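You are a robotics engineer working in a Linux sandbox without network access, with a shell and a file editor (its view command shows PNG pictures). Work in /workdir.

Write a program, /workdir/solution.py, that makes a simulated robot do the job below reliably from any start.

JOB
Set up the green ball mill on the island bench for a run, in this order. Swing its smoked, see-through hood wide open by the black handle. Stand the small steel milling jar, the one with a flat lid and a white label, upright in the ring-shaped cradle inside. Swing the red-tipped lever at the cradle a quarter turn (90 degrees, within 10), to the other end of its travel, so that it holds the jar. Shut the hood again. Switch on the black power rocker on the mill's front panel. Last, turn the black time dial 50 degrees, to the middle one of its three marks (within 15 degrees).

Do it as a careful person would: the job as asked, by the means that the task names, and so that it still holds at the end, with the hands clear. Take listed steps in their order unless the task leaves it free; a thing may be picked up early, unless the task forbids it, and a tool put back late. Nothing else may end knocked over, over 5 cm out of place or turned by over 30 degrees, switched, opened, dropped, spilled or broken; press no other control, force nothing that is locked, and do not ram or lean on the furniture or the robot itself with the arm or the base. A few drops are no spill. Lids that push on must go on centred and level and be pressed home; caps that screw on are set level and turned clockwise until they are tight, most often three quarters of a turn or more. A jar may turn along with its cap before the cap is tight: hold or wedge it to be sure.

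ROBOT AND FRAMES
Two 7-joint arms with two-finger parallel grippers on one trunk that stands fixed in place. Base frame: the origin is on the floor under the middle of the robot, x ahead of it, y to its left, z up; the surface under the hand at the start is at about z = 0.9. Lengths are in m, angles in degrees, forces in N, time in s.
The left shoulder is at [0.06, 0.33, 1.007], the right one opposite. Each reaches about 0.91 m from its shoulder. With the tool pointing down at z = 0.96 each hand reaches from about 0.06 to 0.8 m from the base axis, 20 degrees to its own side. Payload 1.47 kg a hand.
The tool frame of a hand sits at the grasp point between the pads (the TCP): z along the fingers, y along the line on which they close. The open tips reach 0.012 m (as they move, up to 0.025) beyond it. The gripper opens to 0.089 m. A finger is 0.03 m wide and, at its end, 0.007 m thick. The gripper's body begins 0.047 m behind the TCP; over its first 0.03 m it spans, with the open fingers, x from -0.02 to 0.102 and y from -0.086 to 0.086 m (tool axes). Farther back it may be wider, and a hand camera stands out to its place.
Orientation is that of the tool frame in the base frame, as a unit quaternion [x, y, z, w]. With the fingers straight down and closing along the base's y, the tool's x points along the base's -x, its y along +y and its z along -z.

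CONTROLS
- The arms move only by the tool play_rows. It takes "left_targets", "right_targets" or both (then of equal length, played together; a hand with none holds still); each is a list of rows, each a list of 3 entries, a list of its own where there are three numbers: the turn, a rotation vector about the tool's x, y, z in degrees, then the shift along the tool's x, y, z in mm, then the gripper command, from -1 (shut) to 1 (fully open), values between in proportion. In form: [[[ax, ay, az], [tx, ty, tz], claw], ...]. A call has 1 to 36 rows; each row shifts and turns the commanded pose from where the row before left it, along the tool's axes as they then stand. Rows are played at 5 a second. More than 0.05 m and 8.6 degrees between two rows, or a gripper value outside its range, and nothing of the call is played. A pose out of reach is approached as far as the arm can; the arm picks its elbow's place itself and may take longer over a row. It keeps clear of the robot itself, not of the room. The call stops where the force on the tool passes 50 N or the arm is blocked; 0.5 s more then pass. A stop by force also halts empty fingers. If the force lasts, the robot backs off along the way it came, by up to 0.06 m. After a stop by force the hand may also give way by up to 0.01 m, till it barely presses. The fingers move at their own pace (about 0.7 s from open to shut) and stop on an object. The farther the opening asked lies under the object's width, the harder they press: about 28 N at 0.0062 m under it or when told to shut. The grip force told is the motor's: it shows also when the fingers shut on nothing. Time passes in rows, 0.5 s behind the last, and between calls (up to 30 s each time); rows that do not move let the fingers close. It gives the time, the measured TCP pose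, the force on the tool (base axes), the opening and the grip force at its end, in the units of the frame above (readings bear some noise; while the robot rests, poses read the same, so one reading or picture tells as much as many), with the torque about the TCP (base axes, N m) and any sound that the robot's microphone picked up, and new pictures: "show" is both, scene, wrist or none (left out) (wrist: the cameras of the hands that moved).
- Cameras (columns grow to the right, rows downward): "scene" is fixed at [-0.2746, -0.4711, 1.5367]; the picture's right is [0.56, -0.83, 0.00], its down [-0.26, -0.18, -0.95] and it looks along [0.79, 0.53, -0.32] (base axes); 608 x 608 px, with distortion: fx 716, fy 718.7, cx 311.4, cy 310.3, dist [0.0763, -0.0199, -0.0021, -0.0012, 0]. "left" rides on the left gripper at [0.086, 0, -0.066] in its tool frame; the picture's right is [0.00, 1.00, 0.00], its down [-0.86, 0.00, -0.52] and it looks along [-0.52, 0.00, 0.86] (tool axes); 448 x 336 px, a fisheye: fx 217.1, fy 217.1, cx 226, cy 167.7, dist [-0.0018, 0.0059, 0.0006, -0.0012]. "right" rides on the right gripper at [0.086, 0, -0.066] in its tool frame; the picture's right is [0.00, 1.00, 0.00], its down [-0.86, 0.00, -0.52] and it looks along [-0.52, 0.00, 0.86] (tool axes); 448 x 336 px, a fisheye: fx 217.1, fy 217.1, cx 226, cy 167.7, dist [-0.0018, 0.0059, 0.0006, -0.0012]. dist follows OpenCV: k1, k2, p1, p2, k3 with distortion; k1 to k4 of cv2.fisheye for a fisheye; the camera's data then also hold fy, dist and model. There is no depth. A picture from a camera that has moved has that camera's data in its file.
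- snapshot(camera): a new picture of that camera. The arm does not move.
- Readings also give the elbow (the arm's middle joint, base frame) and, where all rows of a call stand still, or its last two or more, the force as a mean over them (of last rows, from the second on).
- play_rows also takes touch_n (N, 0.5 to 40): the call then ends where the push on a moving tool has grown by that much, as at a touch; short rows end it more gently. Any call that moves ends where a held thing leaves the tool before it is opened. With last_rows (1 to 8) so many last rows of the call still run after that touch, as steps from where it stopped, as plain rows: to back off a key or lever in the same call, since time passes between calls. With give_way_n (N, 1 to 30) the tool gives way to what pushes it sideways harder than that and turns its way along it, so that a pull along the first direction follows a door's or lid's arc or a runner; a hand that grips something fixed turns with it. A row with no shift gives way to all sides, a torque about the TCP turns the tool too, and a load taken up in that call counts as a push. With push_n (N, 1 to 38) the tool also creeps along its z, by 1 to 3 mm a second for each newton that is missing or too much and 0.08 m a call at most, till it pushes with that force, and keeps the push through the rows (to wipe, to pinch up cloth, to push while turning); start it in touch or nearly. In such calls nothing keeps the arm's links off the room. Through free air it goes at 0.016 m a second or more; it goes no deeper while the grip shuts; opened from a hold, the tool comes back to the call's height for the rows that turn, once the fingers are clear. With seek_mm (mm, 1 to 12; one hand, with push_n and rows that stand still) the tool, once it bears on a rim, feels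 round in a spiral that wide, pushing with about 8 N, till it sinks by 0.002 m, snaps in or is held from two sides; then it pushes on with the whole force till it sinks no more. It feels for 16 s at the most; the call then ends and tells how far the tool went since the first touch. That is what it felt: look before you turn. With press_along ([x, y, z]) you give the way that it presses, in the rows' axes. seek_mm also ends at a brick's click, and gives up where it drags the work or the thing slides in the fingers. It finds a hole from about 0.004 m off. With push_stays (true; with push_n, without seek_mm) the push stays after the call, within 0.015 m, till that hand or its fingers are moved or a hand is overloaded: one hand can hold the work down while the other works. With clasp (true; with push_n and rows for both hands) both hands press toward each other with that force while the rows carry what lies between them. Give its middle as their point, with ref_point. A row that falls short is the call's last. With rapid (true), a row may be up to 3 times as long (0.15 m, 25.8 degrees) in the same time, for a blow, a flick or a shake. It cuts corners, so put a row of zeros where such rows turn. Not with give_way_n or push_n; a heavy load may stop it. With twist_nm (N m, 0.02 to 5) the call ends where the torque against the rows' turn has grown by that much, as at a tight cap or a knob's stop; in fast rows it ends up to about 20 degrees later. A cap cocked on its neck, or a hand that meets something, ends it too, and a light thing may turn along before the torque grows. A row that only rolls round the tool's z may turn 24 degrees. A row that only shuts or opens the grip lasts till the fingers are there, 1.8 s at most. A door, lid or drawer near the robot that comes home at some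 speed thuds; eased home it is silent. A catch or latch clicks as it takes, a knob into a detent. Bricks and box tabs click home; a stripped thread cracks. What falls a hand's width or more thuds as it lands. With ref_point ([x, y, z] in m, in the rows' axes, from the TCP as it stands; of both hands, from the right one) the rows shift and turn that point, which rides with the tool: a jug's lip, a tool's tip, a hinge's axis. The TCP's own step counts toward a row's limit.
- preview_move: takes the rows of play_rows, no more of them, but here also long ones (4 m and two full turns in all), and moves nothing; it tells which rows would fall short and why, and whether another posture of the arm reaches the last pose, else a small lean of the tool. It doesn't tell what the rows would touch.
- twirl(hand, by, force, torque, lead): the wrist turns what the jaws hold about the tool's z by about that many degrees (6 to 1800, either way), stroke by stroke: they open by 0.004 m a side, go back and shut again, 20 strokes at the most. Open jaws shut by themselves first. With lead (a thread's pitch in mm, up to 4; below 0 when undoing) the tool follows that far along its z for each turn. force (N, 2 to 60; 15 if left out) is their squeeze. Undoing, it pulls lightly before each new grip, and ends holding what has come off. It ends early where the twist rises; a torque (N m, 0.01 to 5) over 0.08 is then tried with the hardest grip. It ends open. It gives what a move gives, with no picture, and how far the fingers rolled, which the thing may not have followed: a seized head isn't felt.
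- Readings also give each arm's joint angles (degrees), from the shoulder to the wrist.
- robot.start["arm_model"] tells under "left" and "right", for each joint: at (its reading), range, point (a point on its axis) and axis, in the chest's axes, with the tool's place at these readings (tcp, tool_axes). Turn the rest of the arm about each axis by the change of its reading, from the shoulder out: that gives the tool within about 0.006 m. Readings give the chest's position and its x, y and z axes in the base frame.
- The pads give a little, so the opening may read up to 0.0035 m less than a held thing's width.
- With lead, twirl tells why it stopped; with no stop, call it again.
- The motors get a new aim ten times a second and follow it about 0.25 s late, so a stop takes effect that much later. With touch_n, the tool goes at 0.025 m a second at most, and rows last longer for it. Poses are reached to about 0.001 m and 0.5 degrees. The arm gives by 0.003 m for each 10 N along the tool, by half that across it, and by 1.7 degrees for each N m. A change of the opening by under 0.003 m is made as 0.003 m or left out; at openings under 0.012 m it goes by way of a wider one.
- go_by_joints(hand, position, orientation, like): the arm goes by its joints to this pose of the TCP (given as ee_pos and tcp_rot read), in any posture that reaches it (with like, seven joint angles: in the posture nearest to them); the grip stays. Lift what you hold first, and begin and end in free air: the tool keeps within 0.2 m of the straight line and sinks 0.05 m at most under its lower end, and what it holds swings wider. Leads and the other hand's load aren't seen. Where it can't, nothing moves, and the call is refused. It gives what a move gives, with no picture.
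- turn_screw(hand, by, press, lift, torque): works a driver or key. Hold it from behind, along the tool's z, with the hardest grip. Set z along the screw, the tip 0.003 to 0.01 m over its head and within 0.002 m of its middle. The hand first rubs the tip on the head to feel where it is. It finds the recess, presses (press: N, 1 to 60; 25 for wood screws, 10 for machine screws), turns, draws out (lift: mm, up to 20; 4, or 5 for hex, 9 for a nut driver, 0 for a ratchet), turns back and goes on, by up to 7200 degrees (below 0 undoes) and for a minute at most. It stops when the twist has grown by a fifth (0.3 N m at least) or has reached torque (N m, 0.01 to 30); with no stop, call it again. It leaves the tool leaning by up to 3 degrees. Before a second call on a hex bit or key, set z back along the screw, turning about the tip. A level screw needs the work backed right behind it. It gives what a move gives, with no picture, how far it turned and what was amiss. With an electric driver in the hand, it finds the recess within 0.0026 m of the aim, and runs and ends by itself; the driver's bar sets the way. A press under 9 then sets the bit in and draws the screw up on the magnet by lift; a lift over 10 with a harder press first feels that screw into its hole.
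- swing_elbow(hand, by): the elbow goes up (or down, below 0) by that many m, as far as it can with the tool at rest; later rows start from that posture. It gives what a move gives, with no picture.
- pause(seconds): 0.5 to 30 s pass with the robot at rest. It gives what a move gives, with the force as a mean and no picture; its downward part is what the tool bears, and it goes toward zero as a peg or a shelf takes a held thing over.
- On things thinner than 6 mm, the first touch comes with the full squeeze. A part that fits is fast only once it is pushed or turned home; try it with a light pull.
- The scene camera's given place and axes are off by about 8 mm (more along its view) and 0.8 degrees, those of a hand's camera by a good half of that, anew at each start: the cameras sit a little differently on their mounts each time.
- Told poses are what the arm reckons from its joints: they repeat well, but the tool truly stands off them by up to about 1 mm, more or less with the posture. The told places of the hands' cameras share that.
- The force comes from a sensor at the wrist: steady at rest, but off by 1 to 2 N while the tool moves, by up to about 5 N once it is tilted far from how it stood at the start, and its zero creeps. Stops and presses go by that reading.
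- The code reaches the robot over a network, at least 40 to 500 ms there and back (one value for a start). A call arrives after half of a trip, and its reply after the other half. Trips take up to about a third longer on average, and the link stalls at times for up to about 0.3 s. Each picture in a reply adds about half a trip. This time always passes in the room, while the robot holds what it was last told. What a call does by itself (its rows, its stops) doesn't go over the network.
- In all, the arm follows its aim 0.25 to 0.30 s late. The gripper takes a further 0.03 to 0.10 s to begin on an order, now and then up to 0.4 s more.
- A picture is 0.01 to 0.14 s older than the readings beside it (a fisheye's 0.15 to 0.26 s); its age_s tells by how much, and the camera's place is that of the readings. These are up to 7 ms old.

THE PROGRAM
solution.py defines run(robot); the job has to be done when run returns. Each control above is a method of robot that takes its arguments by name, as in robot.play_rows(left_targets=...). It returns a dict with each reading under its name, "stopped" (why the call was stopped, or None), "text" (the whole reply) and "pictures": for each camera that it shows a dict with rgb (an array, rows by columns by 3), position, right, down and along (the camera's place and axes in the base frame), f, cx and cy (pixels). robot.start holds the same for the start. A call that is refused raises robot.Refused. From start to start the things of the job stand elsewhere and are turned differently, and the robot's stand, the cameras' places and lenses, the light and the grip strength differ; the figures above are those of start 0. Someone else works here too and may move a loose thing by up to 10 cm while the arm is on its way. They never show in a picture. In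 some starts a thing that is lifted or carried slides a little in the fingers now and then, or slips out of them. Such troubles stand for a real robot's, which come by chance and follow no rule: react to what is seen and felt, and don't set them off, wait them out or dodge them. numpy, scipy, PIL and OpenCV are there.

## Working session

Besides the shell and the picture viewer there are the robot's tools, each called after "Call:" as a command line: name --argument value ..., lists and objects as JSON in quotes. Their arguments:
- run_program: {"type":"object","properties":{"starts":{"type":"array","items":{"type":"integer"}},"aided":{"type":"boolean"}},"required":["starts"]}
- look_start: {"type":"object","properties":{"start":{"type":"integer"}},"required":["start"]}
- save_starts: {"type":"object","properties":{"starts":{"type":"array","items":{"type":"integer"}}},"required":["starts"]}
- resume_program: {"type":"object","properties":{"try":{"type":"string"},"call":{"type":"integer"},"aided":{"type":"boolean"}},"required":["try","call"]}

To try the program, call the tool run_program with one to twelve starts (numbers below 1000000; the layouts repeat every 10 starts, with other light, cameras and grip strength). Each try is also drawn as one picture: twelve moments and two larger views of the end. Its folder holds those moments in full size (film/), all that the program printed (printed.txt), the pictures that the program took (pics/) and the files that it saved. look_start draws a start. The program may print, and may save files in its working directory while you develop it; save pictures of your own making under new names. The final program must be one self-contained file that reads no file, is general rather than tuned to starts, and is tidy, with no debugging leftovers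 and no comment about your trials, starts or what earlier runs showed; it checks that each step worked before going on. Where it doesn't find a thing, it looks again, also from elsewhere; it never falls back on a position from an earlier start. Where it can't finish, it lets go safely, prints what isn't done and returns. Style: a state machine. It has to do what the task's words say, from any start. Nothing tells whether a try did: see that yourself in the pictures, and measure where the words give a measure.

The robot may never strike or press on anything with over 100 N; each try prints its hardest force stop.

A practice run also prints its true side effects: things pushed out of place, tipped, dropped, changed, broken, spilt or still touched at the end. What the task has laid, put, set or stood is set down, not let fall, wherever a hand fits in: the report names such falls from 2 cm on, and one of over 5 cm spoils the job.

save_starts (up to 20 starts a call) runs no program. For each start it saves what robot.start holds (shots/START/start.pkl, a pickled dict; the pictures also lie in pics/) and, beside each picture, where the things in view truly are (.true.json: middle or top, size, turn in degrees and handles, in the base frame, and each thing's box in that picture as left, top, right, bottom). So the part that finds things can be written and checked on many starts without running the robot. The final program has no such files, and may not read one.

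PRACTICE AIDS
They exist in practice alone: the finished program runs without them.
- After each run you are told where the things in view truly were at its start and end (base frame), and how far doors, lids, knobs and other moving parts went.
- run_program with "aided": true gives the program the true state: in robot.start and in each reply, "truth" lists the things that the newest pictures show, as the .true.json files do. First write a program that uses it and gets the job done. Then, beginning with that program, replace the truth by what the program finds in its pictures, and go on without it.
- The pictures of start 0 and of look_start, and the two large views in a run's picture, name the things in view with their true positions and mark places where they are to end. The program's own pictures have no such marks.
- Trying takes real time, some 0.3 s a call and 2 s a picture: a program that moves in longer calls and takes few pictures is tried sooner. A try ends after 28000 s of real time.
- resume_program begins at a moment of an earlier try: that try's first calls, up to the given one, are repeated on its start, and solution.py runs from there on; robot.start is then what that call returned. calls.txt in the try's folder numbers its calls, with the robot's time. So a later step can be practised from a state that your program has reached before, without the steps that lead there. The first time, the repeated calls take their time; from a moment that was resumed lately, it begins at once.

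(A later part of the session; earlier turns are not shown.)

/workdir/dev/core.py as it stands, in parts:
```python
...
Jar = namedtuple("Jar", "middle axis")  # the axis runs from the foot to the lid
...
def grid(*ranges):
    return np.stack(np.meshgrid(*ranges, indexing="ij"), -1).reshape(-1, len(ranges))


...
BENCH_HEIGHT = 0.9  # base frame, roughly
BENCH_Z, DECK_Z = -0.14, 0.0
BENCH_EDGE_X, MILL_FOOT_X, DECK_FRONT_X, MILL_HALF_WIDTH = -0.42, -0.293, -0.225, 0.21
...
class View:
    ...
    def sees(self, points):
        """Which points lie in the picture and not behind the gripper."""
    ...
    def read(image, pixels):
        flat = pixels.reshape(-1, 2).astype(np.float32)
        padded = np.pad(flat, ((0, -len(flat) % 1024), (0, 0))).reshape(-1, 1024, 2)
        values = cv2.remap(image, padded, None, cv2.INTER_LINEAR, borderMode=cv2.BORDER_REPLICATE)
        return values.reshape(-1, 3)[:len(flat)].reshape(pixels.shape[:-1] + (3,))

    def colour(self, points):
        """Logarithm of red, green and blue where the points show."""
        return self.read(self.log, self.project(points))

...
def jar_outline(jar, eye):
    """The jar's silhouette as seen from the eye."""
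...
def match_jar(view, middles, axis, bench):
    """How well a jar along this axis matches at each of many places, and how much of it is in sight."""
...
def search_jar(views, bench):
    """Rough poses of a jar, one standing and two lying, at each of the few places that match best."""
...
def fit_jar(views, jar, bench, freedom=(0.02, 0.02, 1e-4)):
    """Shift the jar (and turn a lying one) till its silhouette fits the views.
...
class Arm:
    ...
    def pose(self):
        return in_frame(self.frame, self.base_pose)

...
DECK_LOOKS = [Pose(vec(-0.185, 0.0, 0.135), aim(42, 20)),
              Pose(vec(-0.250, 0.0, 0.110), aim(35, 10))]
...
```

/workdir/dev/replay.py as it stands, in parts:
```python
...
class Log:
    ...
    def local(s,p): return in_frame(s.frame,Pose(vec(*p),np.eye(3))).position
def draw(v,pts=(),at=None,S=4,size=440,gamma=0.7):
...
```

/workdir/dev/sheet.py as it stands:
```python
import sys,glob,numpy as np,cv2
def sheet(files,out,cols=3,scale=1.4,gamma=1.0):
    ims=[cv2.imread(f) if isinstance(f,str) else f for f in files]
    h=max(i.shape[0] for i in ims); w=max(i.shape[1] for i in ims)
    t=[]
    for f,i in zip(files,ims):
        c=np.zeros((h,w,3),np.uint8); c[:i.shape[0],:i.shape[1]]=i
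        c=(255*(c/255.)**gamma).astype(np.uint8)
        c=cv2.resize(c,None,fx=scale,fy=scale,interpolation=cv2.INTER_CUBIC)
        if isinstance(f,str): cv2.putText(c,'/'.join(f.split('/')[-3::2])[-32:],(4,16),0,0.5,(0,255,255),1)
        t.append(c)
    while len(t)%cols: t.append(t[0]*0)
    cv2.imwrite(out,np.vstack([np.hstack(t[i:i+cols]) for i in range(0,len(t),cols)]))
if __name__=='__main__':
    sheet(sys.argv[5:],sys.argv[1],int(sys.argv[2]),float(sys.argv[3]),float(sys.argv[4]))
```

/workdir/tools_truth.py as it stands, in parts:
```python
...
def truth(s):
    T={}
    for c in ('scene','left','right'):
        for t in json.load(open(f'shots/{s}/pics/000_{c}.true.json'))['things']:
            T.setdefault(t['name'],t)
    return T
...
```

```bash
cd /workdir && grep -n -v 'empty_cradle\|fit_panel' runs/011_start40/dev.txt | sed -n 55,150p | cut -c1-260; cat runs/011_start40/printed.txt | tail -20
```

```text
66:   #49 r n4 t74.4 p[0.3879, 0.299, 1.0247] F[-0.3, -0.4, -0.2] w0.0781 g0.0 q[30, 44, 61, 74, -64, 69, 65] 
67:   #50 snap {'hood': 80.0, 'switch': -7.0, 'dial': 0.0} ([0.413, 0.316, 0.929], 0, -47.0)
68:   fit_jar (Jar([-0.31   0.406 -0.111],[0. 0. 1.]), (1.000)) shift [ 0.0003 -0.0001 -0.    ]
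69:   #51 r n10 t78.1 p[0.4088, 0.3124, 0.9624] F[-0.1, -0.1, -0.1] w0.0781 g0.1 q[31, 50, 58, 73, -69, 64, 66] 
70:   #52 snap {'hood': 80.0, 'switch': -7.0, 'dial': 0.0} ([0.413, 0.316, 0.929], 0, -47.0)
71:   fit_jar (Jar([-0.3096  0.4066 -0.111 ],[0. 0. 1.]), (0.920)) shift [ 0.0005  0.0006 -0.    ]
72:   #53 r n1 t80.1 p[0.4086, 0.3124, 0.9628] F[-0.1, -0.5, 0.1] w0.0432 g27.8 q[31, 50, 58, 73, -69, 64, 66] 
73:STATE SEAT_JAR 
74:   #54 r n3 t81.3 p[0.3831, 0.3119, 0.9832] F[-0.5, -0.3, -2.9] w0.0432 g28.3 q[32, 47, 59, 75, -67, 65, 68] 
75:   #55 r n10 t83.9 p[0.3608, -0.047, 0.9795] F[-0.3, -0.2, -3.1] w0.0432 g28.0 q[-72, 49, 129, 147, -68, 59, 69] 
76:SAB tip [-0.357  0.047 -0.095] 159
77:   #56 r n9 t86.4 p[0.3447, -0.0419, 0.9705] F[0.1, -0.5, -3.0] w0.0432 g27.4 q[-75, 49, 135, 159, -93, 58, 37] 
78:   #57 r n1 t87.6 p[0.3448, -0.0419, 0.9705] F[-0.1, -0.1, -0.2] w0.0698 g0.0 q[-75, 49, 135, 159, -93, 58, 37] 
79:   #58 r n3 t88.8 p[0.3083, -0.0557, 1.0322] F[0.0, -0.4, -0.5] w0.0698 g0.1 q[-76, 58, 149, 159, -78, 68, 28] 
80:   #59 r n9 t91.3 p[0.309, -0.0556, 1.033] F[0.0, -0.3, -0.4] w0.0698 g0.0 q[-78, 55, 146, 151, -61, 66, 71] 
81:   #60 r n1 t92.7 p[0.309, -0.0556, 1.0329] F[-0.3, -0.2, -0.4] w0.0 g22.2 q[-78, 55, 146, 151, -61, 66, 71] 
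82:Could not stand the jar in the cradle: SAB let go
83:   #61 r n5 t94.3 p[0.2821, -0.0675, 1.0732] F[-0.2, -0.5, -0.4] w0.0 g22.5 q[-77, 59, 154, 148, -55, 74, 70] 
84:STATE CHECK_CRADLE 
85:   #63 r n8 t96.7 p[0.541, -0.0908, 1.1744] F[-0.5, -0.3, -0.4] w0.0889 g0.1 q[-72, 47, 125, 119, -72, 59, 52] 
86:   #64 snap {'hood': 80.0, 'clamp': 0.0, 'switch': -7.0, 'dial': 0.0} ([0.396, -0.055, 0.929], 0, 2.0)
88:STATE FIND_JAR 
89:   #66 r n5 t98.5 p[0.4041, -0.0905, 1.1405] F[-0.1, -0.5, -0.1] w0.0889 g0.1 q[-81, 52, 146, 134, -64, 72, 66] 
90:   #67 snap {'hood': 80.0, 'clamp': 0.0, 'switch': -7.0, 'dial': 0.0} ([0.396, -0.055, 0.929], 0, 2.0)
92:   spot_jar  -> Jar([-0.3264  0.0347 -0.111 ],[0. 0. 1.])
93:   #69 r n5 t102.6 p[0.3208, -0.0998, 1.0494] F[-0.2, -0.5, -0.2] w0.0889 g0.2 q[-88, 75, 148, 163, -73, 63, 65] 
94:   #70 snap {'hood': 80.0, 'clamp': 0.0, 'switch': -7.0, 'dial': 0.0} ([0.396, -0.055, 0.929], 0, 2.0)
96:   spot_jar  -> Jar([-0.328   0.0341 -0.111 ],[0. 0. 1.])
97:STATE PICK_JAR 
98:  do take_jar ((60, 15, 0.078))
99:   #72 r n4 t108.0 p[0.367, -0.0648, 1.0253] F[-0.3, -0.1, 0.1] w0.0781 g0.2 q[-76, 47, 137, 142, -60, 67, 73] 
100:   #73 snap {'hood': 80.0, 'switch': -7.0, 'dial': 0.0} ([0.396, -0.055, 0.929], 0, 2.0)
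101:   fit_jar (Jar([-0.3265  0.0345 -0.111 ],[0. 0. 1.]), (1.000)) shift [0.0016 0.0005 0.    ]
102:   #74 r n10 t111.7 p[0.3909, -0.0578, 0.962] F[-0.3, -0.1, -0.1] w0.0781 g0.0 q[-74, 41, 126, 146, -68, 54, 77] 
103:   #75 snap {'hood': 80.0, 'switch': -7.0, 'dial': 0.0} ([0.396, -0.055, 0.929], 0, 2.0)
104:   fit_jar (Jar([-0.3259  0.0349 -0.111 ],[0. 0. 1.]), (0.931)) shift [ 0.0005  0.0004 -0.    ]
105:   #76 r n1 t113.7 p[0.3906, -0.0578, 0.962] F[-0.4, -0.1, 0.4] w0.0432 g28.0 q[-75, 41, 126, 146, -68, 54, 77] 
106:STATE SEAT_JAR 
107:   #77 r n25 t119.4 p[0.56, 0.033, 1.1222] F[-0.3, -0.5, -3.2] w0.0432 g27.9 q[-36, 31, 90, 95, -38, 57, 14] 
108:   #78 snap {'hood': 80.0, 'clamp': 0.0, 'switch': -7.0, 'dial': 0.0} ([0.564, 0.037, 1.089], 0, 32.0)
109:   fit_jar (Jar([-0.1589  0.1283  0.0467],[0. 0. 1.]), (0.838)) shift [ 0.     -0.0014 -0.0024]
110:   #79 r n9 t121.2 p[0.5992, -0.0339, 1.1499] F[-0.4, -0.7, -0.1] w0.0 g20.7 q[-35, 46, 94, 78, -34, 75, -27] row 5 (right hand): the held thing left the tool
111:Could not stand the jar in the cradle: stopped in row 5 (right hand): the held thing left the tool; the commanded pose is now the measured one
112:   #80 r n5 t122.8 p[0.5934, -0.0579, 1.1933] F[-0.2, -0.5, -0.5] w0.0 g20.2 q[-36, 44, 95, 71, -31, 81, -29] 
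113:STATE CHECK_CRADLE 
114:   #82 r n9 t125.3 p[0.5397, -0.0906, 1.1744] F[-0.4, 0.0, -0.4] w0.0889 g0.0 q[-95, 30, 134, 121, -52, 41, 42] 
115:   #83 snap {'hood': 80.0, 'clamp': 0.0, 'switch': -7.0, 'dial': 0.0} ([0.582, 0.009, 1.059], 0, 43.0)
117:STATE FIND_JAR 
118:   #85 r n5 t127.2 p[0.4042, -0.0908, 1.1408] F[-0.2, 0.2, -0.7] w0.0889 g0.2 q[-102, 44, 155, 136, -51, 59, 58] 
119:   #86 snap {'hood': 80.0, 'clamp': 0.0, 'switch': -7.0, 'dial': 0.0} ([0.582, 0.009, 1.059], 0, 43.0)
121:   spot_jar  -> Jar([-0.2812 -0.3433 -0.119 ],[ 0.79 -0.61  0.  ])
122:   #88 r n10 t132.4 p[0.3543, -0.426, 1.0419] F[0.0, 0.1, -0.1] w0.0889 g0.1 q[-142, 108, 139, 168, -70, 76, 31] 
123:   #89 snap {'hood': 80.0, 'switch': -7.0, 'dial': 0.0} ([0.582, 0.009, 1.059], 0, 43.0)
125:   spot_jar  -> None
126:   #91 r n14 t138.4 p[0.4654, 0.0393, 1.1702] F[-0.3, -0.3, 0.1] w0.0889 g0.0 q[-87, 18, 142, 114, -47, 48, 55] 
127:   #92 snap {'hood': 80.0, 'clamp': 0.0, 'switch': -7.0, 'dial': 0.0} ([0.582, 0.009, 1.059], 0, 43.0)
129:   spot_jar  -> None
130:   #94 r n8 t142.7 p[0.4156, -0.2113, 1.1609] F[-0.1, -0.4, 0.0] w0.0889 g0.0 q[-107, 47, 158, 131, -54, 81, 74] 
131:   #95 snap {'hood': 80.0, 'clamp': 0.0, 'switch': -7.0, 'dial': 0.0} ([0.582, 0.009, 1.059], 0, 43.0)
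133:   spot_jar  -> Jar([-0.1144  0.1349  0.021 ],[-0.63 -0.78  0.  ])
134:   #97 r n8 t147.2 p[0.5327, -0.0001, 1.181] F[-0.3, -0.3, -0.5] w0.0889 g0.1 q[-75, 25, 122, 114, -49, 38, 38] 
135:   #98 snap {'hood': 80.0, 'clamp': 0.0, 'switch': -7.0, 'dial': 0.0} ([0.582, 0.009, 1.059], 0, 43.0)
137:   spot_jar  -> None
138:   #100 r n7 t152.2 p[0.3856, 0.0994, 1.0895] F[-0.2, -0.2, -0.5] w0.0889 g0.0 q[-76, 20, 136, 127, -56, 36, 61] 
139:   #101 snap {'hood': 80.0, 'switch': -7.0, 'dial': 0.0} ([0.582, 0.009, 1.059], 0, 43.0)
141:   spot_jar  -> Jar([-0.1561  0.1071  0.029 ],[0. 0. 1.])
142:   #103 r n6 t156.2 p[0.4915, -0.0283, 1.1899] F[-0.2, -0.2, -0.3] w0.0889 g0.0 q[-82, 35, 133, 120, -55, 46, 42] 
143:   #104 snap {'hood': 80.0, 'clamp': 0.0, 'switch': -7.0, 'dial': 0.0} ([0.582, 0.009, 1.059], 0, 43.0)
146:   spot_jar  -> None
147:   #106 r n9 t162.0 p[0.3552, 0.2006, 1.0594] F[-0.3, -0.6, -0.2] w0.0889 g0.1 q[-66, 1, 126, 122, -52, 16, 61] 
148:   #107 snap {'hood': 80.0, 'switch': -7.0, 'dial': 0.0} ([0.582, 0.009, 1.059], 0, 43.0)
150:   spot_jar  -> None
151:Could not find the jar: the jar is not seen
152:   #108 r n5 t165.1 p[0.3285, 0.1731, 1.0925] F[-0.3, -0.2, 0.0] w0.0889 g0.1 q[-69, 13, 136, 125, -59, 27, 64] 
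153:STATE CHECK_CRADLE 
154:   #110 r n10 t167.8 p[0.5403, -0.0905, 1.1751] F[0.2, -0.1, -0.1] w0.0889 g0.1 q[-85, 36, 129, 120, -60, 47, 47] 
155:   #111 snap {'hood': 80.0, 'clamp': 0.0, 'switch': -7.0, 'dial': 0.0} ([0.582, 0.009, 1.059], 0, 43.0)
157:STATE FIND_JAR 
158:   #113 r n5 t169.7 p[0.4043, -0.0902, 1.1404] F[-0.1, -0.3, -0.1] w0.0889 g0.1 q[-93, 46, 151, 135, -56, 64, 62] 
159:   #114 snap {'hood': 80.0, 'clamp': 0.0, 'switch': -7.0, 'dial': 0.0} ([0.582, 0.009, 1.059], 0, 43.0)
161:   spot_jar  -> Jar([-0.1669 -0.338  -0.119 ],[-1.    0.05  0.  ])
162:   #116 r n5 t173.9 p[0.4648, 0.0399, 1.1698] F[-0.4, -0.3, -0.2] w0.0889 g0.0 q[-82, 19, 138, 114, -49, 50, 56] 
163:   #117 snap {'hood': 80.0, 'clamp': 0.0, 'switch': -7.0, 'dial': 0.0} ([0.582, 0.009, 1.059], 0, 43.0)
165:   spot_jar  -> Jar([-0.2601  0.5031 -0.119 ],[0.02 1.   0.  ])
166:   #119 r n14 t179.6 p[0.3874, 0.3675, 1.0424] F[-0.5, -0.6, -0.1] w0.0889 g0.1 q[-90, -39, 151, 73, -21, 36, 56] 
167:   #120 snap {'hood': 80.0, 'switch': -7.0, 'dial': 0.0} ([0.582, 0.009, 1.059], 0, 43.0)
169:   spot_jar  -> None
170:   #122 r n16 t185.0 p[0.4153, -0.211, 1.1591] F[-0.4, -0.2, 0.0] w0.0889 g0.0 q[-94, 51, 153, 131, -60, 89, 79] 
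171:   #123 snap {'hood': 80.0, 'clamp': 0.0, 'switch': -7.0, 'dial': 0.0} ([0.582, 0.009, 1.059], 0, 43.0)
173:   spot_jar  -> Jar([-0.1482  0.0846  0.029 ],[0. 0. 1.])
174:   #125 r n7 t189.3 p[0.4992, -0.0497, 1.1897] F[0.0, -0.5, -0.4] w0.0889 g0.1 q[-70, 48, 129, 120, -68, 58, 46] 
175:   #126 snap {'hood': 80.0, 'clamp': 0.0, 'switch': -7.0, 'dial': 0.0} ([0.582, 0.009, 1.059], 0, 43.0)
177:   spot_jar  -> Jar([-0.1439  0.0948  0.029 ],[0. 0. 1.])
178:STATE PICK_JAR 
179:  do take_jar ((60, 45, 0.078))
180:   #128 r n4 t194.1 p[0.5582, -0.0191, 1.1649] F[-0.2, -0.7, -0.2] w0.0778 g0.0 q[-43, 45, 107, 92, -51, 71, 16] 
Could not turn the jar upright: no grip on the jar is free and in reach
Could not turn the jar upright: no grip on the jar is free and in reach
Could not turn the jar upright: no grip on the jar is free and in reach
Could not find the jar: the jar is not seen
Could not turn the jar upright: no grip on the jar is free and in reach
Not done: stand the jar in the cradle, swing the lever, shut the hood, switch on the power, turn the time dial.
calls 213 cpu 92.8
```

View /workdir/runs/011_start40/film.png

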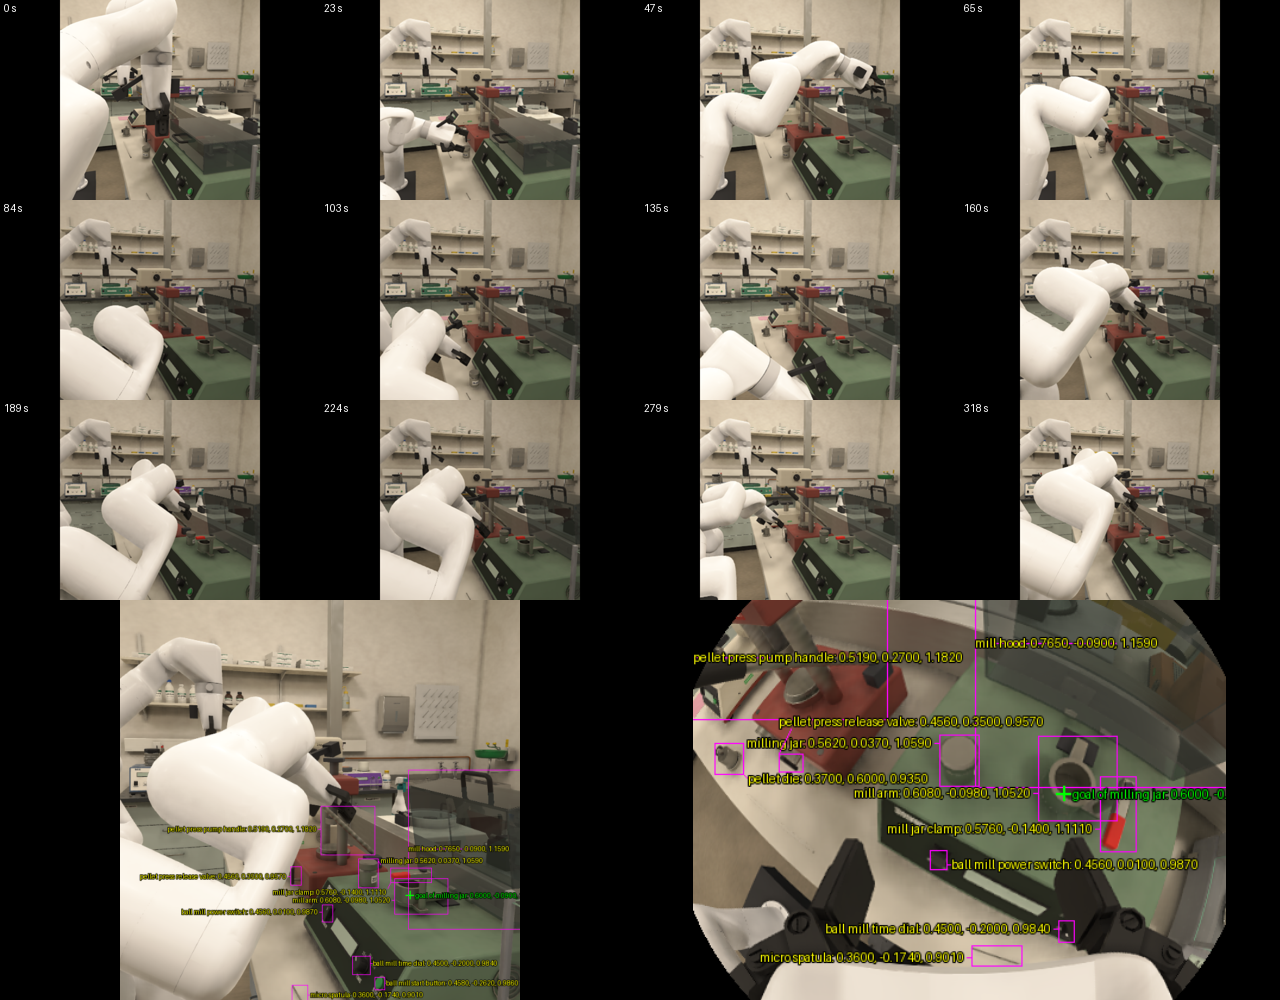

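```bash
cd /workdir && sed -i 's/^BENCH_Z, DECK_Z = -0.14, 0.0$/BENCH_Z, DECK_Z = -0.14, -0.01/' dev/core.py && cat > dev/t13.py <<'E'
from replay import *
import multiprocessing as mp
def one(d):
    L=Log(d); out=[]
    txt=open(d+'/dev.txt').read().split('\n')
    # views used in FIND_JAR
    st=None; ns=[]
    for l in txt:
        if l.startswith('STATE'): st=l.split()[1]
        m=re.match(r'\s+#(\d+) snap',l)
        if m and st=='FIND_JAR': ns.append(int(m.group(1)))
    for n in ns[:26]:
        v=L.views[n]; j=L.truth[n].get('milling jar')
        fits=[fit_jar([v],Jar(jar.middle,s*jar.axis),L.bench) for jar in search_jar([v],L.bench) for s in (1,-1)]
        fits.sort(key=lambda f:-f[1][0])
        t=L.local(j['centre']) if j else None
        good=[f for f in fits if t is not None and np.linalg.norm(f[0].middle-t)<0.015]
        bad=[f for f in fits if t is None or np.linalg.norm(f[0].middle-t)>0.04]
        out.append(f"{d[-2:]} #{n} true {None if t is None else t.round(3)} d{0 if t is None else np.linalg.norm(t-v.eye):.2f} good {good[0][1][0] if good else -1:.2f} | bad "+(f"{bad[0][1][0]:.2f} {bad[0][0].middle.round(3)} d{np.linalg.norm(bad[0][0].middle-v.eye):.2f}" if bad else ''))
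    return out
if __name__=='__main__':
    with mp.Pool(4) as p:
        for o in p.map(one,sys.argv[1:]): print('\n'.join(o))
E
nproc; python3 dev/t13.py runs/011_start40 runs/011_start41 runs/011_start42 runs/011_start44
```

```text
2
40 #35 true [-0.301  0.308 -0.111] d0.44 good 0.86 | bad 0.46 [-0.122 -0.213  0.011] d0.34
40 #38 true [-0.301  0.308 -0.111] d0.24 good 0.84 | bad 0.42 [-0.261  0.499 -0.119] d0.35
40 #44 true [-0.312  0.407 -0.111] d0.27 good 0.70 | bad 0.43 [-0.261  0.496 -0.119] d0.34
40 #47 true [-0.312  0.407 -0.111] d0.24 good 0.91 | bad 0.47 [-0.262  0.554 -0.111] d0.32
40 #67 true [-0.329  0.036 -0.111] d0.32 good 0.99 | bad 0.50 [-0.121 -0.214  0.011] d0.35
40 #70 true [-0.329  0.036 -0.111] d0.24 good 0.80 | bad 0.57 [-0.255  0.471 -0.119] d0.55
40 #86 true [-0.143  0.1    0.019] d0.27 good -1.00 | bad 0.56 [-0.281 -0.343 -0.119] d0.48
40 #89 true [-0.143  0.1    0.019] d0.50 good -1.00 | bad 0.68 [-0.377 -0.132 -0.119] d0.31
40 #92 true [-0.143  0.1    0.019] d0.25 good -1.00 | bad 0.45 [-0.261  0.503 -0.119] d0.51
40 #95 true [-0.143  0.1    0.019] d0.34 good -1.00 | bad 0.64 [-0.107  0.146  0.011] d0.39
40 #98 true [-0.143  0.1    0.019] d0.23 good -1.00 | bad 0.71 [-0.049 -0.212  0.011] d0.41
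40 #101 true [-0.143  0.1    0.019] d0.25 good 0.58 | bad 0.44 [-0.265  0.486 -0.111] d0.40
40 #104 true [-0.143  0.1    0.019] d0.26 good -1.00 | bad 0.74 [-0.088 -0.325 -0.119] d0.56
40 #107 true [-0.143  0.1    0.019] d0.32 good -1.00 | bad 0.45 [-0.26   0.491 -0.111] d0.33
40 #114 true [-0.143  0.1    0.019] d0.27 good -1.00 | bad 0.65 [-0.295 -0.338 -0.111] d0.47
40 #117 true [-0.143  0.1    0.019] d0.25 good -1.00 | bad 0.50 [-0.26   0.503 -0.119] d0.51
40 #120 true [-0.143  0.1    0.019] d0.42 good -1.00 | bad 0.67 [-0.245  0.304 -0.119] d0.29
40 #123 true [-0.143  0.1    0.019] d0.34 good 0.64 | bad 0.41 [-0.213  0.141  0.011] d0.35
40 #126 true [-0.143  0.1    0.019] d0.26 good -1.00 | bad 0.76 [-0.066 -0.343 -0.119] d0.56
40 #145 true [-0.163  0.128  0.019] d0.24 good -1.00 | bad 0.47 [-0.113 -0.087  0.011] d0.34
40 #148 true [-0.163  0.128  0.019] d0.27 good 0.65 | bad 0.48 [-0.121 -0.214  0.011] d0.35
40 #151 true [-0.163  0.128  0.019] d0.26 good -1.00 | bad 0.63 [-0.085 -0.214  0.011] d0.41
40 #158 true [-0.163  0.128  0.019] d0.27 good 0.67 | bad 0.49 [-0.122 -0.213  0.011] d0.35
40 #161 true [-0.163  0.128  0.019] d0.26 good -1.00 | bad 0.58 [-0.087 -0.214  0.011] d0.41
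40 #168 true [-0.163  0.128  0.019] d0.27 good 0.63 | bad 0.47 [-0.122 -0.213  0.011] d0.35
40 #171 true [-0.163  0.128  0.019] d0.26 good -1.00 | bad 0.62 [-0.086 -0.213  0.011] d0.41
41 #35 true [-0.312  0.298 -0.111] d0.43 good 0.93 | bad 0.66 [-0.263 -0.359 -0.111] d0.49
41 #38 true [-0.312  0.298 -0.111] d0.24 good 0.90 | bad 0.50 [-0.258  0.51  -0.119] d0.37
41 #58 true [-0.598  0.326 -0.973] d1.26 good -1.00 | bad 0.58 [-0.089  0.207  0.011] d0.35
41 #61 true [-0.598  0.326 -0.973] d1.13 good -1.00 | bad 0.43 [-0.264  0.49  -0.119] d0.33
41 #64 true [-0.598  0.326 -0.973] d1.28 good -1.00 | bad 0.39 [-0.136 -0.073  0.011] d0.33
41 #67 true [-0.598  0.326 -0.973] d1.12 good -1.00 | bad 0.63 [-0.268  0.396 -0.119] d0.25
41 #70 true [-0.598  0.326 -0.973] d1.32 good -1.00 | bad 0.65 [-0.381 -0.341 -0.119] d0.42
41 #73 true [-0.598  0.326 -0.973] d1.30 good -1.00 | bad 0.75 [-0.008 -0.339 -0.119] d0.50
41 #76 true [-0.598  0.326 -0.973] d1.17 good -1.00 | bad 0.53 [-0.268  0.485 -0.111] d0.40
41 #79 true [-0.598  0.326 -0.973] d1.13 good -1.00 | bad 0.50 [-0.269  0.39  -0.119] d0.26
41 #82 true [-0.598  0.326 -0.973] d1.13 good -1.00 | bad 0.50 [-0.264  0.553 -0.119] d0.37
41 #89 true [-0.598  0.326 -0.973] d1.26 good -1.00 | bad 0.57 [-0.119 -0.214  0.011] d0.35
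41 #92 true [-0.598  0.326 -0.973] d1.13 good -1.00 | bad 0.49 [-0.261  0.518 -0.111] d0.34
41 #95 true [-0.598  0.326 -0.973] d1.28 good -1.00 | bad 0.64 [-0.26   0.491 -0.111] d0.50
41 #98 true [-0.598  0.326 -0.973] d1.13 good -1.00 | bad 0.60 [-0.241  0.301 -0.119] d0.30
41 #101 true [-0.598  0.326 -0.973] d1.32 good -1.00 | bad 0.81 [-0.358 -0.325 -0.111] d0.40
41 #104 true [-0.598  0.326 -0.973] d1.30 good -1.00 | bad 0.57 [-0.035 -0.357 -0.111] d0.46
41 #107 true [-0.598  0.326 -0.973] d1.17 good -1.00 | bad 0.47 [-0.263  0.497 -0.119] d0.41
41 #110 true [-0.598  0.326 -0.973] d1.13 good -1.00 | bad 0.49 [-0.26   0.493 -0.111] d0.33
41 #117 true [-0.598  0.326 -0.973] d1.26 good -1.00 | bad 0.57 [-0.119 -0.213  0.011] d0.35
41 #120 true [-0.598  0.326 -0.973] d1.32 good -1.00 | bad 0.53 [-0.361 -0.354 -0.111] d0.23
41 #127 true [-0.598  0.326 -0.973] d1.26 good -1.00 | bad 0.58 [-0.09   0.205  0.011] d0.35
41 #130 true [-0.598  0.326 -0.973] d1.28 good -1.00 | bad 0.57 [-0.262  0.501 -0.119] d0.51
41 #133 true [-0.598  0.326 -0.973] d1.13 good -1.00 | bad 0.61 [-0.268  0.396 -0.119] d0.25
41 #136 true [-0.598  0.326 -0.973] d1.32 good -1.00 | bad 0.39 [-0.214  0.142  0.011] d0.35
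41 #139 true [-0.598  0.326 -0.973] d1.30 good -1.00 | bad 0.55 [-0.008 -0.342 -0.119] d0.48
42 #35 true [-0.34   0.154 -0.111] d0.36 good 0.87 | bad 0.59 [-0.118 -0.214  0.011] d0.35
42 #38 true [-0.34   0.154 -0.111] d0.25 good 0.87 | bad 0.71 [-0.186  0.301 -0.119] d0.38
42 #58 true [-0.379  0.128 -0.111] d0.35 good -1.00 | bad 0.62 [-0.117 -0.214  0.011] d0.35
42 #61 true [-0.379  0.128 -0.111] d0.43 good -1.00 | bad 0.54 [-0.283  0.369 -0.119] d0.45
42 #64 true [-0.379  0.128 -0.111] d0.38 good 0.92 | bad 0.58 [-0.261  0.53  -0.111] d0.53
42 #67 true [-0.379  0.128 -0.111] d0.25 good 0.91 | bad 0.71 [-0.384 -0.1   -0.119] d0.32
44 #35 true [-0.375  0.147 -0.112] d0.36 good -1.00 | bad 0.57 [-0.12  -0.212  0.011] d0.34
44 #38 true [-0.375  0.147 -0.112] d0.41 good -1.00 | bad 0.72 [-0.25   0.307 -0.119] d0.31
44 #41 true [-0.375  0.147 -0.112] d0.37 good 0.95 | bad 0.56 [-0.26   0.501 -0.119] d0.51
44 #44 true [-0.375  0.147 -0.112] d0.24 good 0.94 | bad 0.73 [-0.185  0.299 -0.119] d0.40
44 #64 true [-0.338 -0.016 -0.112] d0.32 good 0.90 | bad 0.58 [-0.087 -0.213  0.011] d0.36
44 #67 true [-0.338 -0.016 -0.112] d0.24 good 0.86 | bad 0.54 [-0.274  0.509 -0.119] d0.62
```

View /workdir/runs/011_start41/film.png

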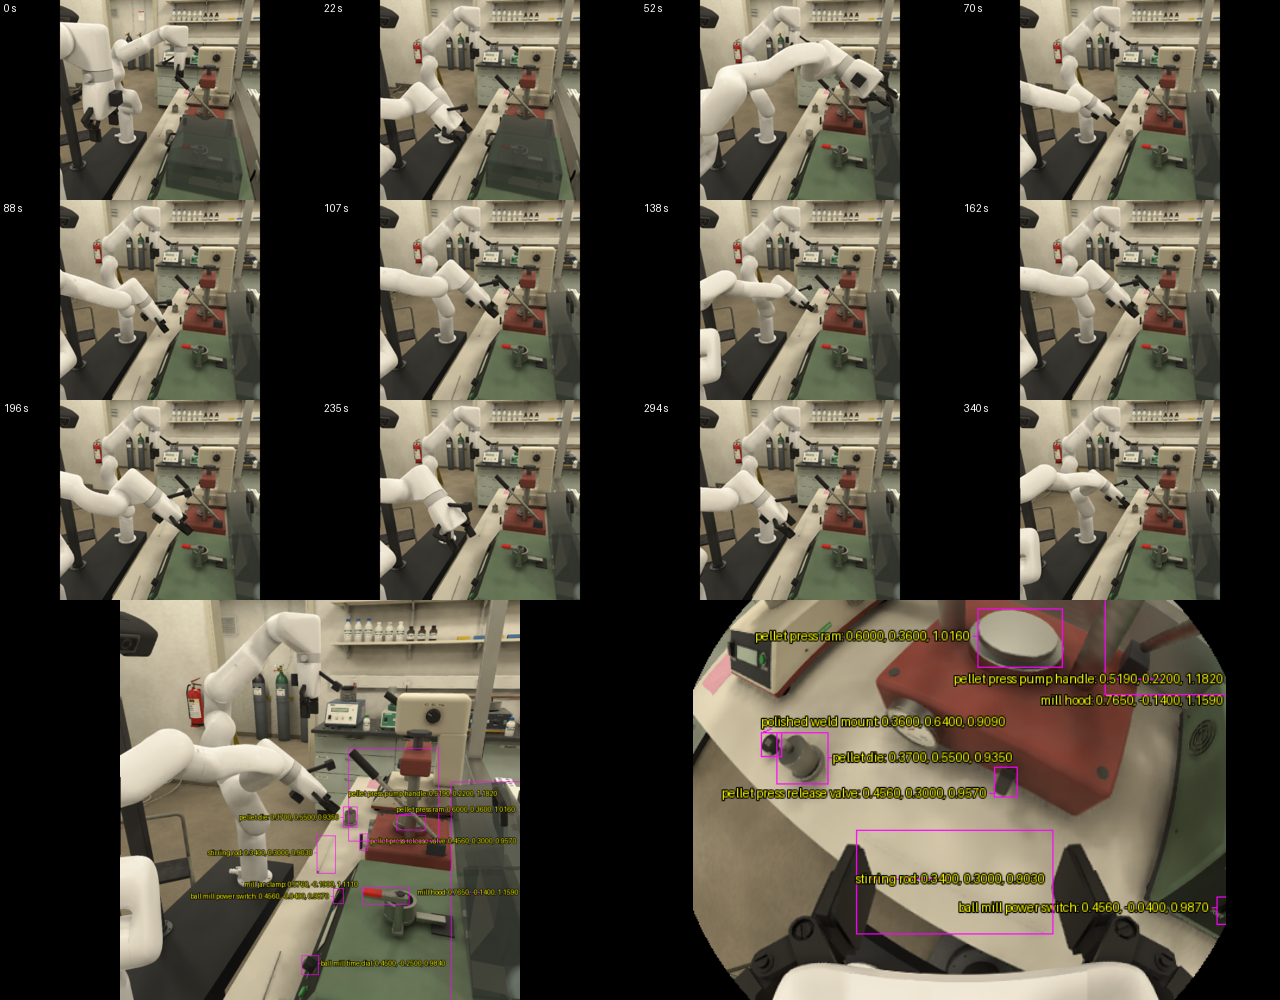

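```bash
cd /workdir && cat dev/sheet.py; cat > dev/t14.py <<'E'
from replay import *
L=Log('runs/011_start40'); ims=[]
for n in (86,92,98,101,104,126,129,131,145,148,151,78):
    if n not in L.views: continue
    v=L.views[n]; t=L.local(L.truth[n]['milling jar']['centre']); j=Jar(t,Z)
    o=jar_outline(j,v.eye); c=v.colour(o.points-0.0035*o.outward)-L.bench; lv=c.mean(-1); tint=np.linalg.norm(c-lv[:,None],axis=1)
    co=v.colour(o.points+0.0035*o.outward)-L.bench; lo=co.mean(-1); to=np.linalg.norm(co-lo[:,None],axis=1)
    f=fit_jar([v],j,L.bench)
    print(n,'in level',np.percentile(lv,[10,50,90]).round(2),'tint',np.percentile(tint,[10,50,90]).round(2),np.median(c-lv[:,None],0).round(2),'out',np.percentile(lo,[10,50,90]).round(2),np.percentile(to,[10,50,90]).round(2),np.median(co-lo[:,None],0).round(2),'fit',(f[0].middle-t).round(4),round(f[1][0],2), 'match',np.round(match_jar(v,t[None],Z,L.bench),2).ravel())
    ims.append(draw(v,[o.points],t,size=320))
while len(ims)%4: ims.append(ims[0]*0)
cv2.imwrite('v/deckjar.png',np.vstack([np.hstack(ims[i:i+4]) for i in range(0,len(ims),4)]))
E
python3 dev/t14.py
```

```text
import sys,glob,numpy as np,cv2
def sheet(files,out,cols=3,scale=1.4,gamma=1.0):
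    ims=[cv2.imread(f) if isinstance(f,str) else f for f in files]
    h=max(i.shape[0] for i in ims); w=max(i.shape[1] for i in ims)
    t=[]
    for f,i in zip(files,ims):
        c=np.zeros((h,w,3),np.uint8); c[:i.shape[0],:i.shape[1]]=i
        c=(255*(c/255.)**gamma).astype(np.uint8)
        c=cv2.resize(c,None,fx=scale,fy=scale,interpolation=cv2.INTER_CUBIC)
        if isinstance(f,str): cv2.putText(c,'/'.join(f.split('/')[-3::2])[-32:],(4,16),0,0.5,(0,255,255),1)
        t.append(c)
    while len(t)%cols: t.append(t[0]*0)
    cv2.imwrite(out,np.vstack([np.hstack(t[i:i+cols]) for i in range(0,len(t),cols)]))
if __name__=='__main__':
    sheet(sys.argv[5:],sys.argv[1],int(sys.argv[2]),float(sys.argv[3]),float(sys.argv[4]))
86 in level [-1.22 -0.96 -0.41] tint [0.01 0.07 0.14] [-0.04  0.06 -0.02] out [-0.99 -0.72 -0.56] [0.09 0.11 0.13] [-0.07  0.09 -0.02] fit [ 0.0017 -0.0025 -0.    ] 0.61 match [0.44 1.  ]
92 in level [-0.98 -0.69 -0.46] tint [0.02 0.04 0.14] [-0.01  0.03 -0.02] out [-0.8  -0.72 -0.54] [0.12 0.12 0.13] [-0.08  0.1  -0.02] fit [ 0.0011  0.0014 -0.    ] 0.61 match [0.42 1.  ]
98 in level [-0.86 -0.57 -0.52] tint [0.01 0.02 0.11] [ 0.    0.01 -0.02] out [-0.79 -0.72 -0.63] [0.12 0.13 0.13] [-0.08  0.1  -0.02] fit [ 0.0002  0.0001 -0.    ] 0.9 match [0.34 1.  ]
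101 in level [-1.12 -0.92 -0.44] tint [0.02 0.07 0.14] [-0.04  0.06 -0.02] out [-0.97 -0.8  -0.55] [0.08 0.11 0.13] [-0.07  0.09 -0.02] fit [-0.0021  0.0018  0.    ] 0.59 match [0.42 0.83]
104 in level [-0.97 -0.63 -0.45] tint [0.01 0.02 0.13] [-0.01  0.02 -0.01] out [-0.84 -0.71 -0.57] [0.11 0.12 0.13] [-0.08  0.09 -0.02] fit [ 0.0004 -0.0016 -0.    ] 0.65 match [0.37 1.  ]
126 in level [-0.98 -0.6  -0.39] tint [0.01 0.03 0.14] [-0.    0.02 -0.02] out [-0.77 -0.68 -0.56] [0.1  0.12 0.13] [-0.07  0.09 -0.02] fit [ 0.001  -0.0007  0.    ] 0.74 match [0.39 1.  ]
129 in level [-0.73 -0.69 -0.59] tint [0.02 0.02 0.03] [ 0.01  0.01 -0.02] out [-0.93 -0.79 -0.74] [0.12 0.13 0.13] [-0.08  0.1  -0.02] fit [ 0.0005 -0.0005 -0.    ] 0.91 match [0.22 1.  ]
131 in level [-0.95 -0.87 -0.76] tint [0.02 0.03 0.03] [ 0.01  0.01 -0.02] out [-0.99 -0.85 -0.72] [0.11 0.12 0.13] [-0.08  0.1  -0.02] fit [ 0.0027 -0.0004 -0.    ] 0.7 match [0.49 1.  ]
145 in level [-0.94 -0.64 -0.47] tint [0.02 0.03 0.13] [-0.    0.02 -0.02] out [-0.82 -0.73 -0.5 ] [0.12 0.12 0.13] [-0.08  0.1  -0.02] fit [-0.0007 -0.0016  0.    ] 0.65 match [0.42 1.  ]
148 in level [-1.09 -0.81 -0.37] tint [0.01 0.06 0.14] [-0.03  0.05 -0.02] out [-0.89 -0.62 -0.47] [0.08 0.11 0.12] [-0.07  0.09 -0.02] fit [-0.0006 -0.0027 -0.    ] 0.6 match [0.44 1.  ]
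151 in level [-0.96 -0.55 -0.42] tint [0.02 0.03 0.13] [-0.    0.02 -0.02] out [-0.77 -0.68 -0.49] [0.11 0.12 0.13] [-0.07  0.09 -0.02] fit [ 0.0004 -0.0011  0.    ] 0.71 match [0.38 1.  ]
78 in level [-1.27 -0.91 -0.71] tint [0.01 0.02 0.03] [ 0.01  0.01 -0.02] out [-1.71 -0.77 -0.65] [0.03 0.13 0.14] [-0.08  0.1  -0.02] fit [ 0.0024  0.0009 -0.    ] 0.93 match [0.56 0.92]
```

View /workdir/v/deckjar.png

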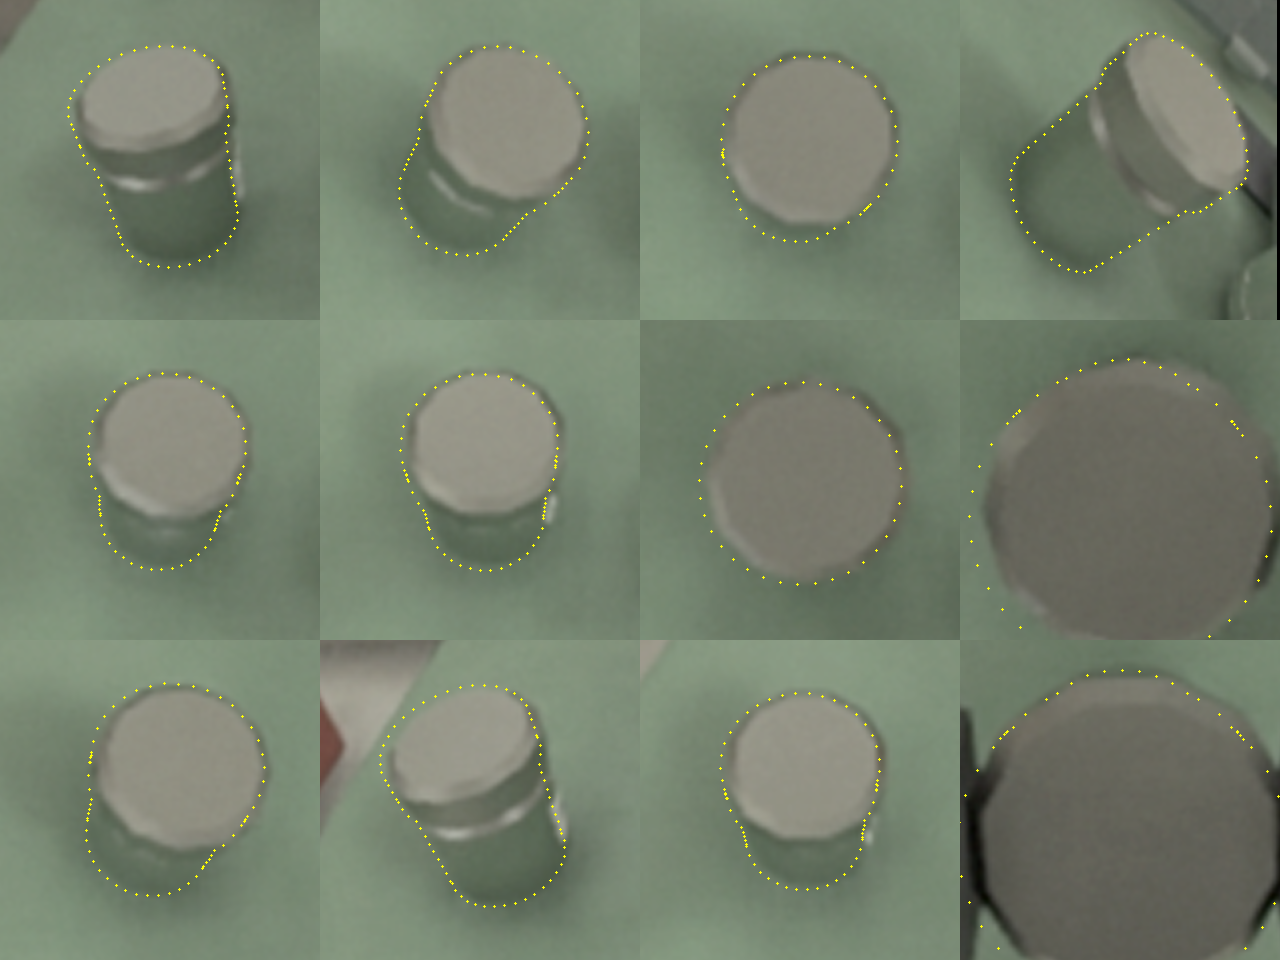

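```bash
cd /workdir && cp dev/core.py dev/core_v2.py && cat > dev/t15.py <<'E'
from replay import *
import os
for d in sorted(glob.glob('runs/008*')+glob.glob('runs/010*')+glob.glob('runs/011*')):
    L=Log(d)
    # first view with the hood open from above the deck
    n=[n for n in L.R if np.linalg.norm(L.views[n].hand.position-DECK_LOOKS[0].position)<0.03]
    if not n: print(d,'none'); continue
    v=L.views[n[0]]
    spots=grid(np.linspace(-0.2,-0.06,8),np.r_[np.linspace(0.06,0.16,6),np.linspace(-0.16,-0.09,4)],[DECK_Z])
    c=v.colour(spots)[v.sees(spots)]-L.bench; lv=c.mean(-1); ch=c-lv[:,None]
    print(d,len(c),'bench',L.bench.round(2),'deck level',np.percentile(lv,[10,50,90]).round(2),'chroma',np.median(ch,0).round(3),np.percentile(np.linalg.norm(ch,axis=1),[10,50,90]).round(3))
E
python3 dev/t15.py
```

```text
runs/008_start20 61 bench [5.05 4.98 4.81] deck level [-0.64 -0.54 -0.47] chroma [-0.081  0.092 -0.012] [0.114 0.124 0.134]
runs/008_start21 61 bench [5.15 5.04 4.81] deck level [-0.57 -0.46 -0.4 ] chroma [-0.088  0.09  -0.004] [0.12  0.127 0.134]
runs/008_start22 62 bench [5.17 5.19 5.09] deck level [-0.6  -0.51 -0.45] chroma [-0.077  0.103 -0.025] [0.12  0.131 0.138]
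runs/008_start24 60 bench [5.18 5.09 4.93] deck level [-0.64 -0.53 -0.47] chroma [-0.079  0.092 -0.013] [0.115 0.122 0.13 ]
runs/008_start25 60 bench [5.22 5.2  5.07] deck level [-0.65 -0.56 -0.49] chroma [-0.082  0.091 -0.007] [0.115 0.122 0.128]
runs/008_start26 63 bench [5.05 5.04 4.92] deck level [-0.57 -0.45 -0.39] chroma [-0.074  0.095 -0.02 ] [0.113 0.124 0.131]
runs/008_start28 61 bench [5.03 4.96 4.77] deck level [-0.58 -0.49 -0.43] chroma [-0.089  0.093 -0.003] [0.12  0.129 0.135]
runs/008_start29 61 bench [5.21 5.14 4.97] deck level [-0.63 -0.53 -0.48] chroma [-0.075  0.098 -0.023] [0.116 0.125 0.132]
runs/010_start32 64 bench [5.   4.96 4.81] deck level [-0.64 -0.5  -0.43] chroma [-0.085  0.092 -0.009] [0.118 0.126 0.136]
runs/010_start35 62 bench [5.01 4.94 4.83] deck level [-0.55 -0.45 -0.38] chroma [-0.081  0.093 -0.012] [0.117 0.124 0.13 ]
runs/010_start37 62 bench [5.08 4.99 4.84] deck level [-0.62 -0.53 -0.46] chroma [-0.072  0.096 -0.023] [0.114 0.124 0.129]
runs/010_start38 62 bench [5.02 4.96 4.77] deck level [-0.66 -0.58 -0.51] chroma [-0.083  0.092 -0.008] [0.115 0.125 0.136]
runs/011_start40 57 bench [5.25 5.24 5.14] deck level [-0.59 -0.47 -0.41] chroma [-0.076  0.097 -0.022] [0.115 0.125 0.132]
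runs/011_start41 62 bench [5.14 5.09 4.92] deck level [-0.63 -0.54 -0.48] chroma [-0.079  0.1   -0.021] [0.118 0.131 0.137]
runs/011_start42 64 bench [5.23 5.15 4.97] deck level [-0.61 -0.47 -0.41] chroma [-0.083  0.098 -0.016] [0.115 0.129 0.138]
runs/011_start44 61 bench [4.97 4.95 4.81] deck level [-0.67 -0.57 -0.49] chroma [-0.085  0.092 -0.004] [0.114 0.128 0.138]
```

```bash
cd /workdir && cat > dev/cache.py <<'E'
"""Collect the views of logged tries in which the hood is open, with the jar's true pose."""
from replay import *
import os
def true_jar(L,n):
    j=L.truth[n].get('milling jar')
    if not j: return None
    return dict(j,local=L.local(j['centre']))
for d in sys.argv[1:]:
    out='cache/'+d.split('/')[-1]+'.pkl'
    if os.path.exists(out): continue
    L=Log(d); st=None; items=[]
    lab={}
    for l in open(d+'/dev.txt').read().split('\n') if os.path.exists(d+'/dev.txt') else []:
        if l.startswith('STATE'): st=l.split()[1]
        m=re.match(r'\s+#(\d+) snap',l)
        if m: lab[int(m.group(1))]=st
    for n in L.R[5:]:
        T=L.truth[n]
        if T.get('mill hood',{}).get('now',80)<70: continue
        v=L.views[n]; v.rgb=v.rgb.astype(np.uint8); v.log=None
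        items.append((n,lab.get(n),v,true_jar(L,n)))
    pickle.dump((L.bench,items),open(out,'wb')); print(out,len(items))
E
mkdir -p cache; python3 dev/cache.py runs/008* runs/010* runs/011*; python3 - <<'E'
import sys; sys.path.insert(0,'/workdir/dev')
from replay import *
b,it=pickle.load(open('/workdir/cache/011_start40.pkl','rb'))
print(it[8][3])
b,it=pickle.load(open('/workdir/cache/011_start41.pkl','rb'))
print(it[12][3])
E
```

```text
cache/008_start20.pkl 10
cache/008_start21.pkl 10
cache/008_start22.pkl 14
cache/008_start24.pkl 14
cache/008_start25.pkl 10
cache/008_start26.pkl 10
cache/008_start28.pkl 4
cache/008_start29.pkl 10
cache/010_start32.pkl 13
cache/010_start35.pkl 11
cache/010_start37.pkl 11
cache/010_start38.pkl 15
cache/011_start40.pkl 55
cache/011_start41.pkl 53
cache/011_start42.pkl 15
cache/011_start44.pkl 15
{'name': 'milling jar', 'centre': [0.413, 0.316, 0.929], 'size': [0.044, 0.044, 0.058], 'yaw': -47.0, 'tilt': 0, 'foot_top_z': [0.9, 0.958], 'local': array([-0.3123,  0.4066, -0.1109])}
{'name': 'milling jar', 'centre': [0.127, 0.187, 0.067], 'size': [0.044, 0.044, 0.058], 'yaw': -150.0, 'tilt': 87, 'foot_top_z': [0.04, 0.094], 'local': array([-0.5984,  0.326 , -0.9734])}
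```

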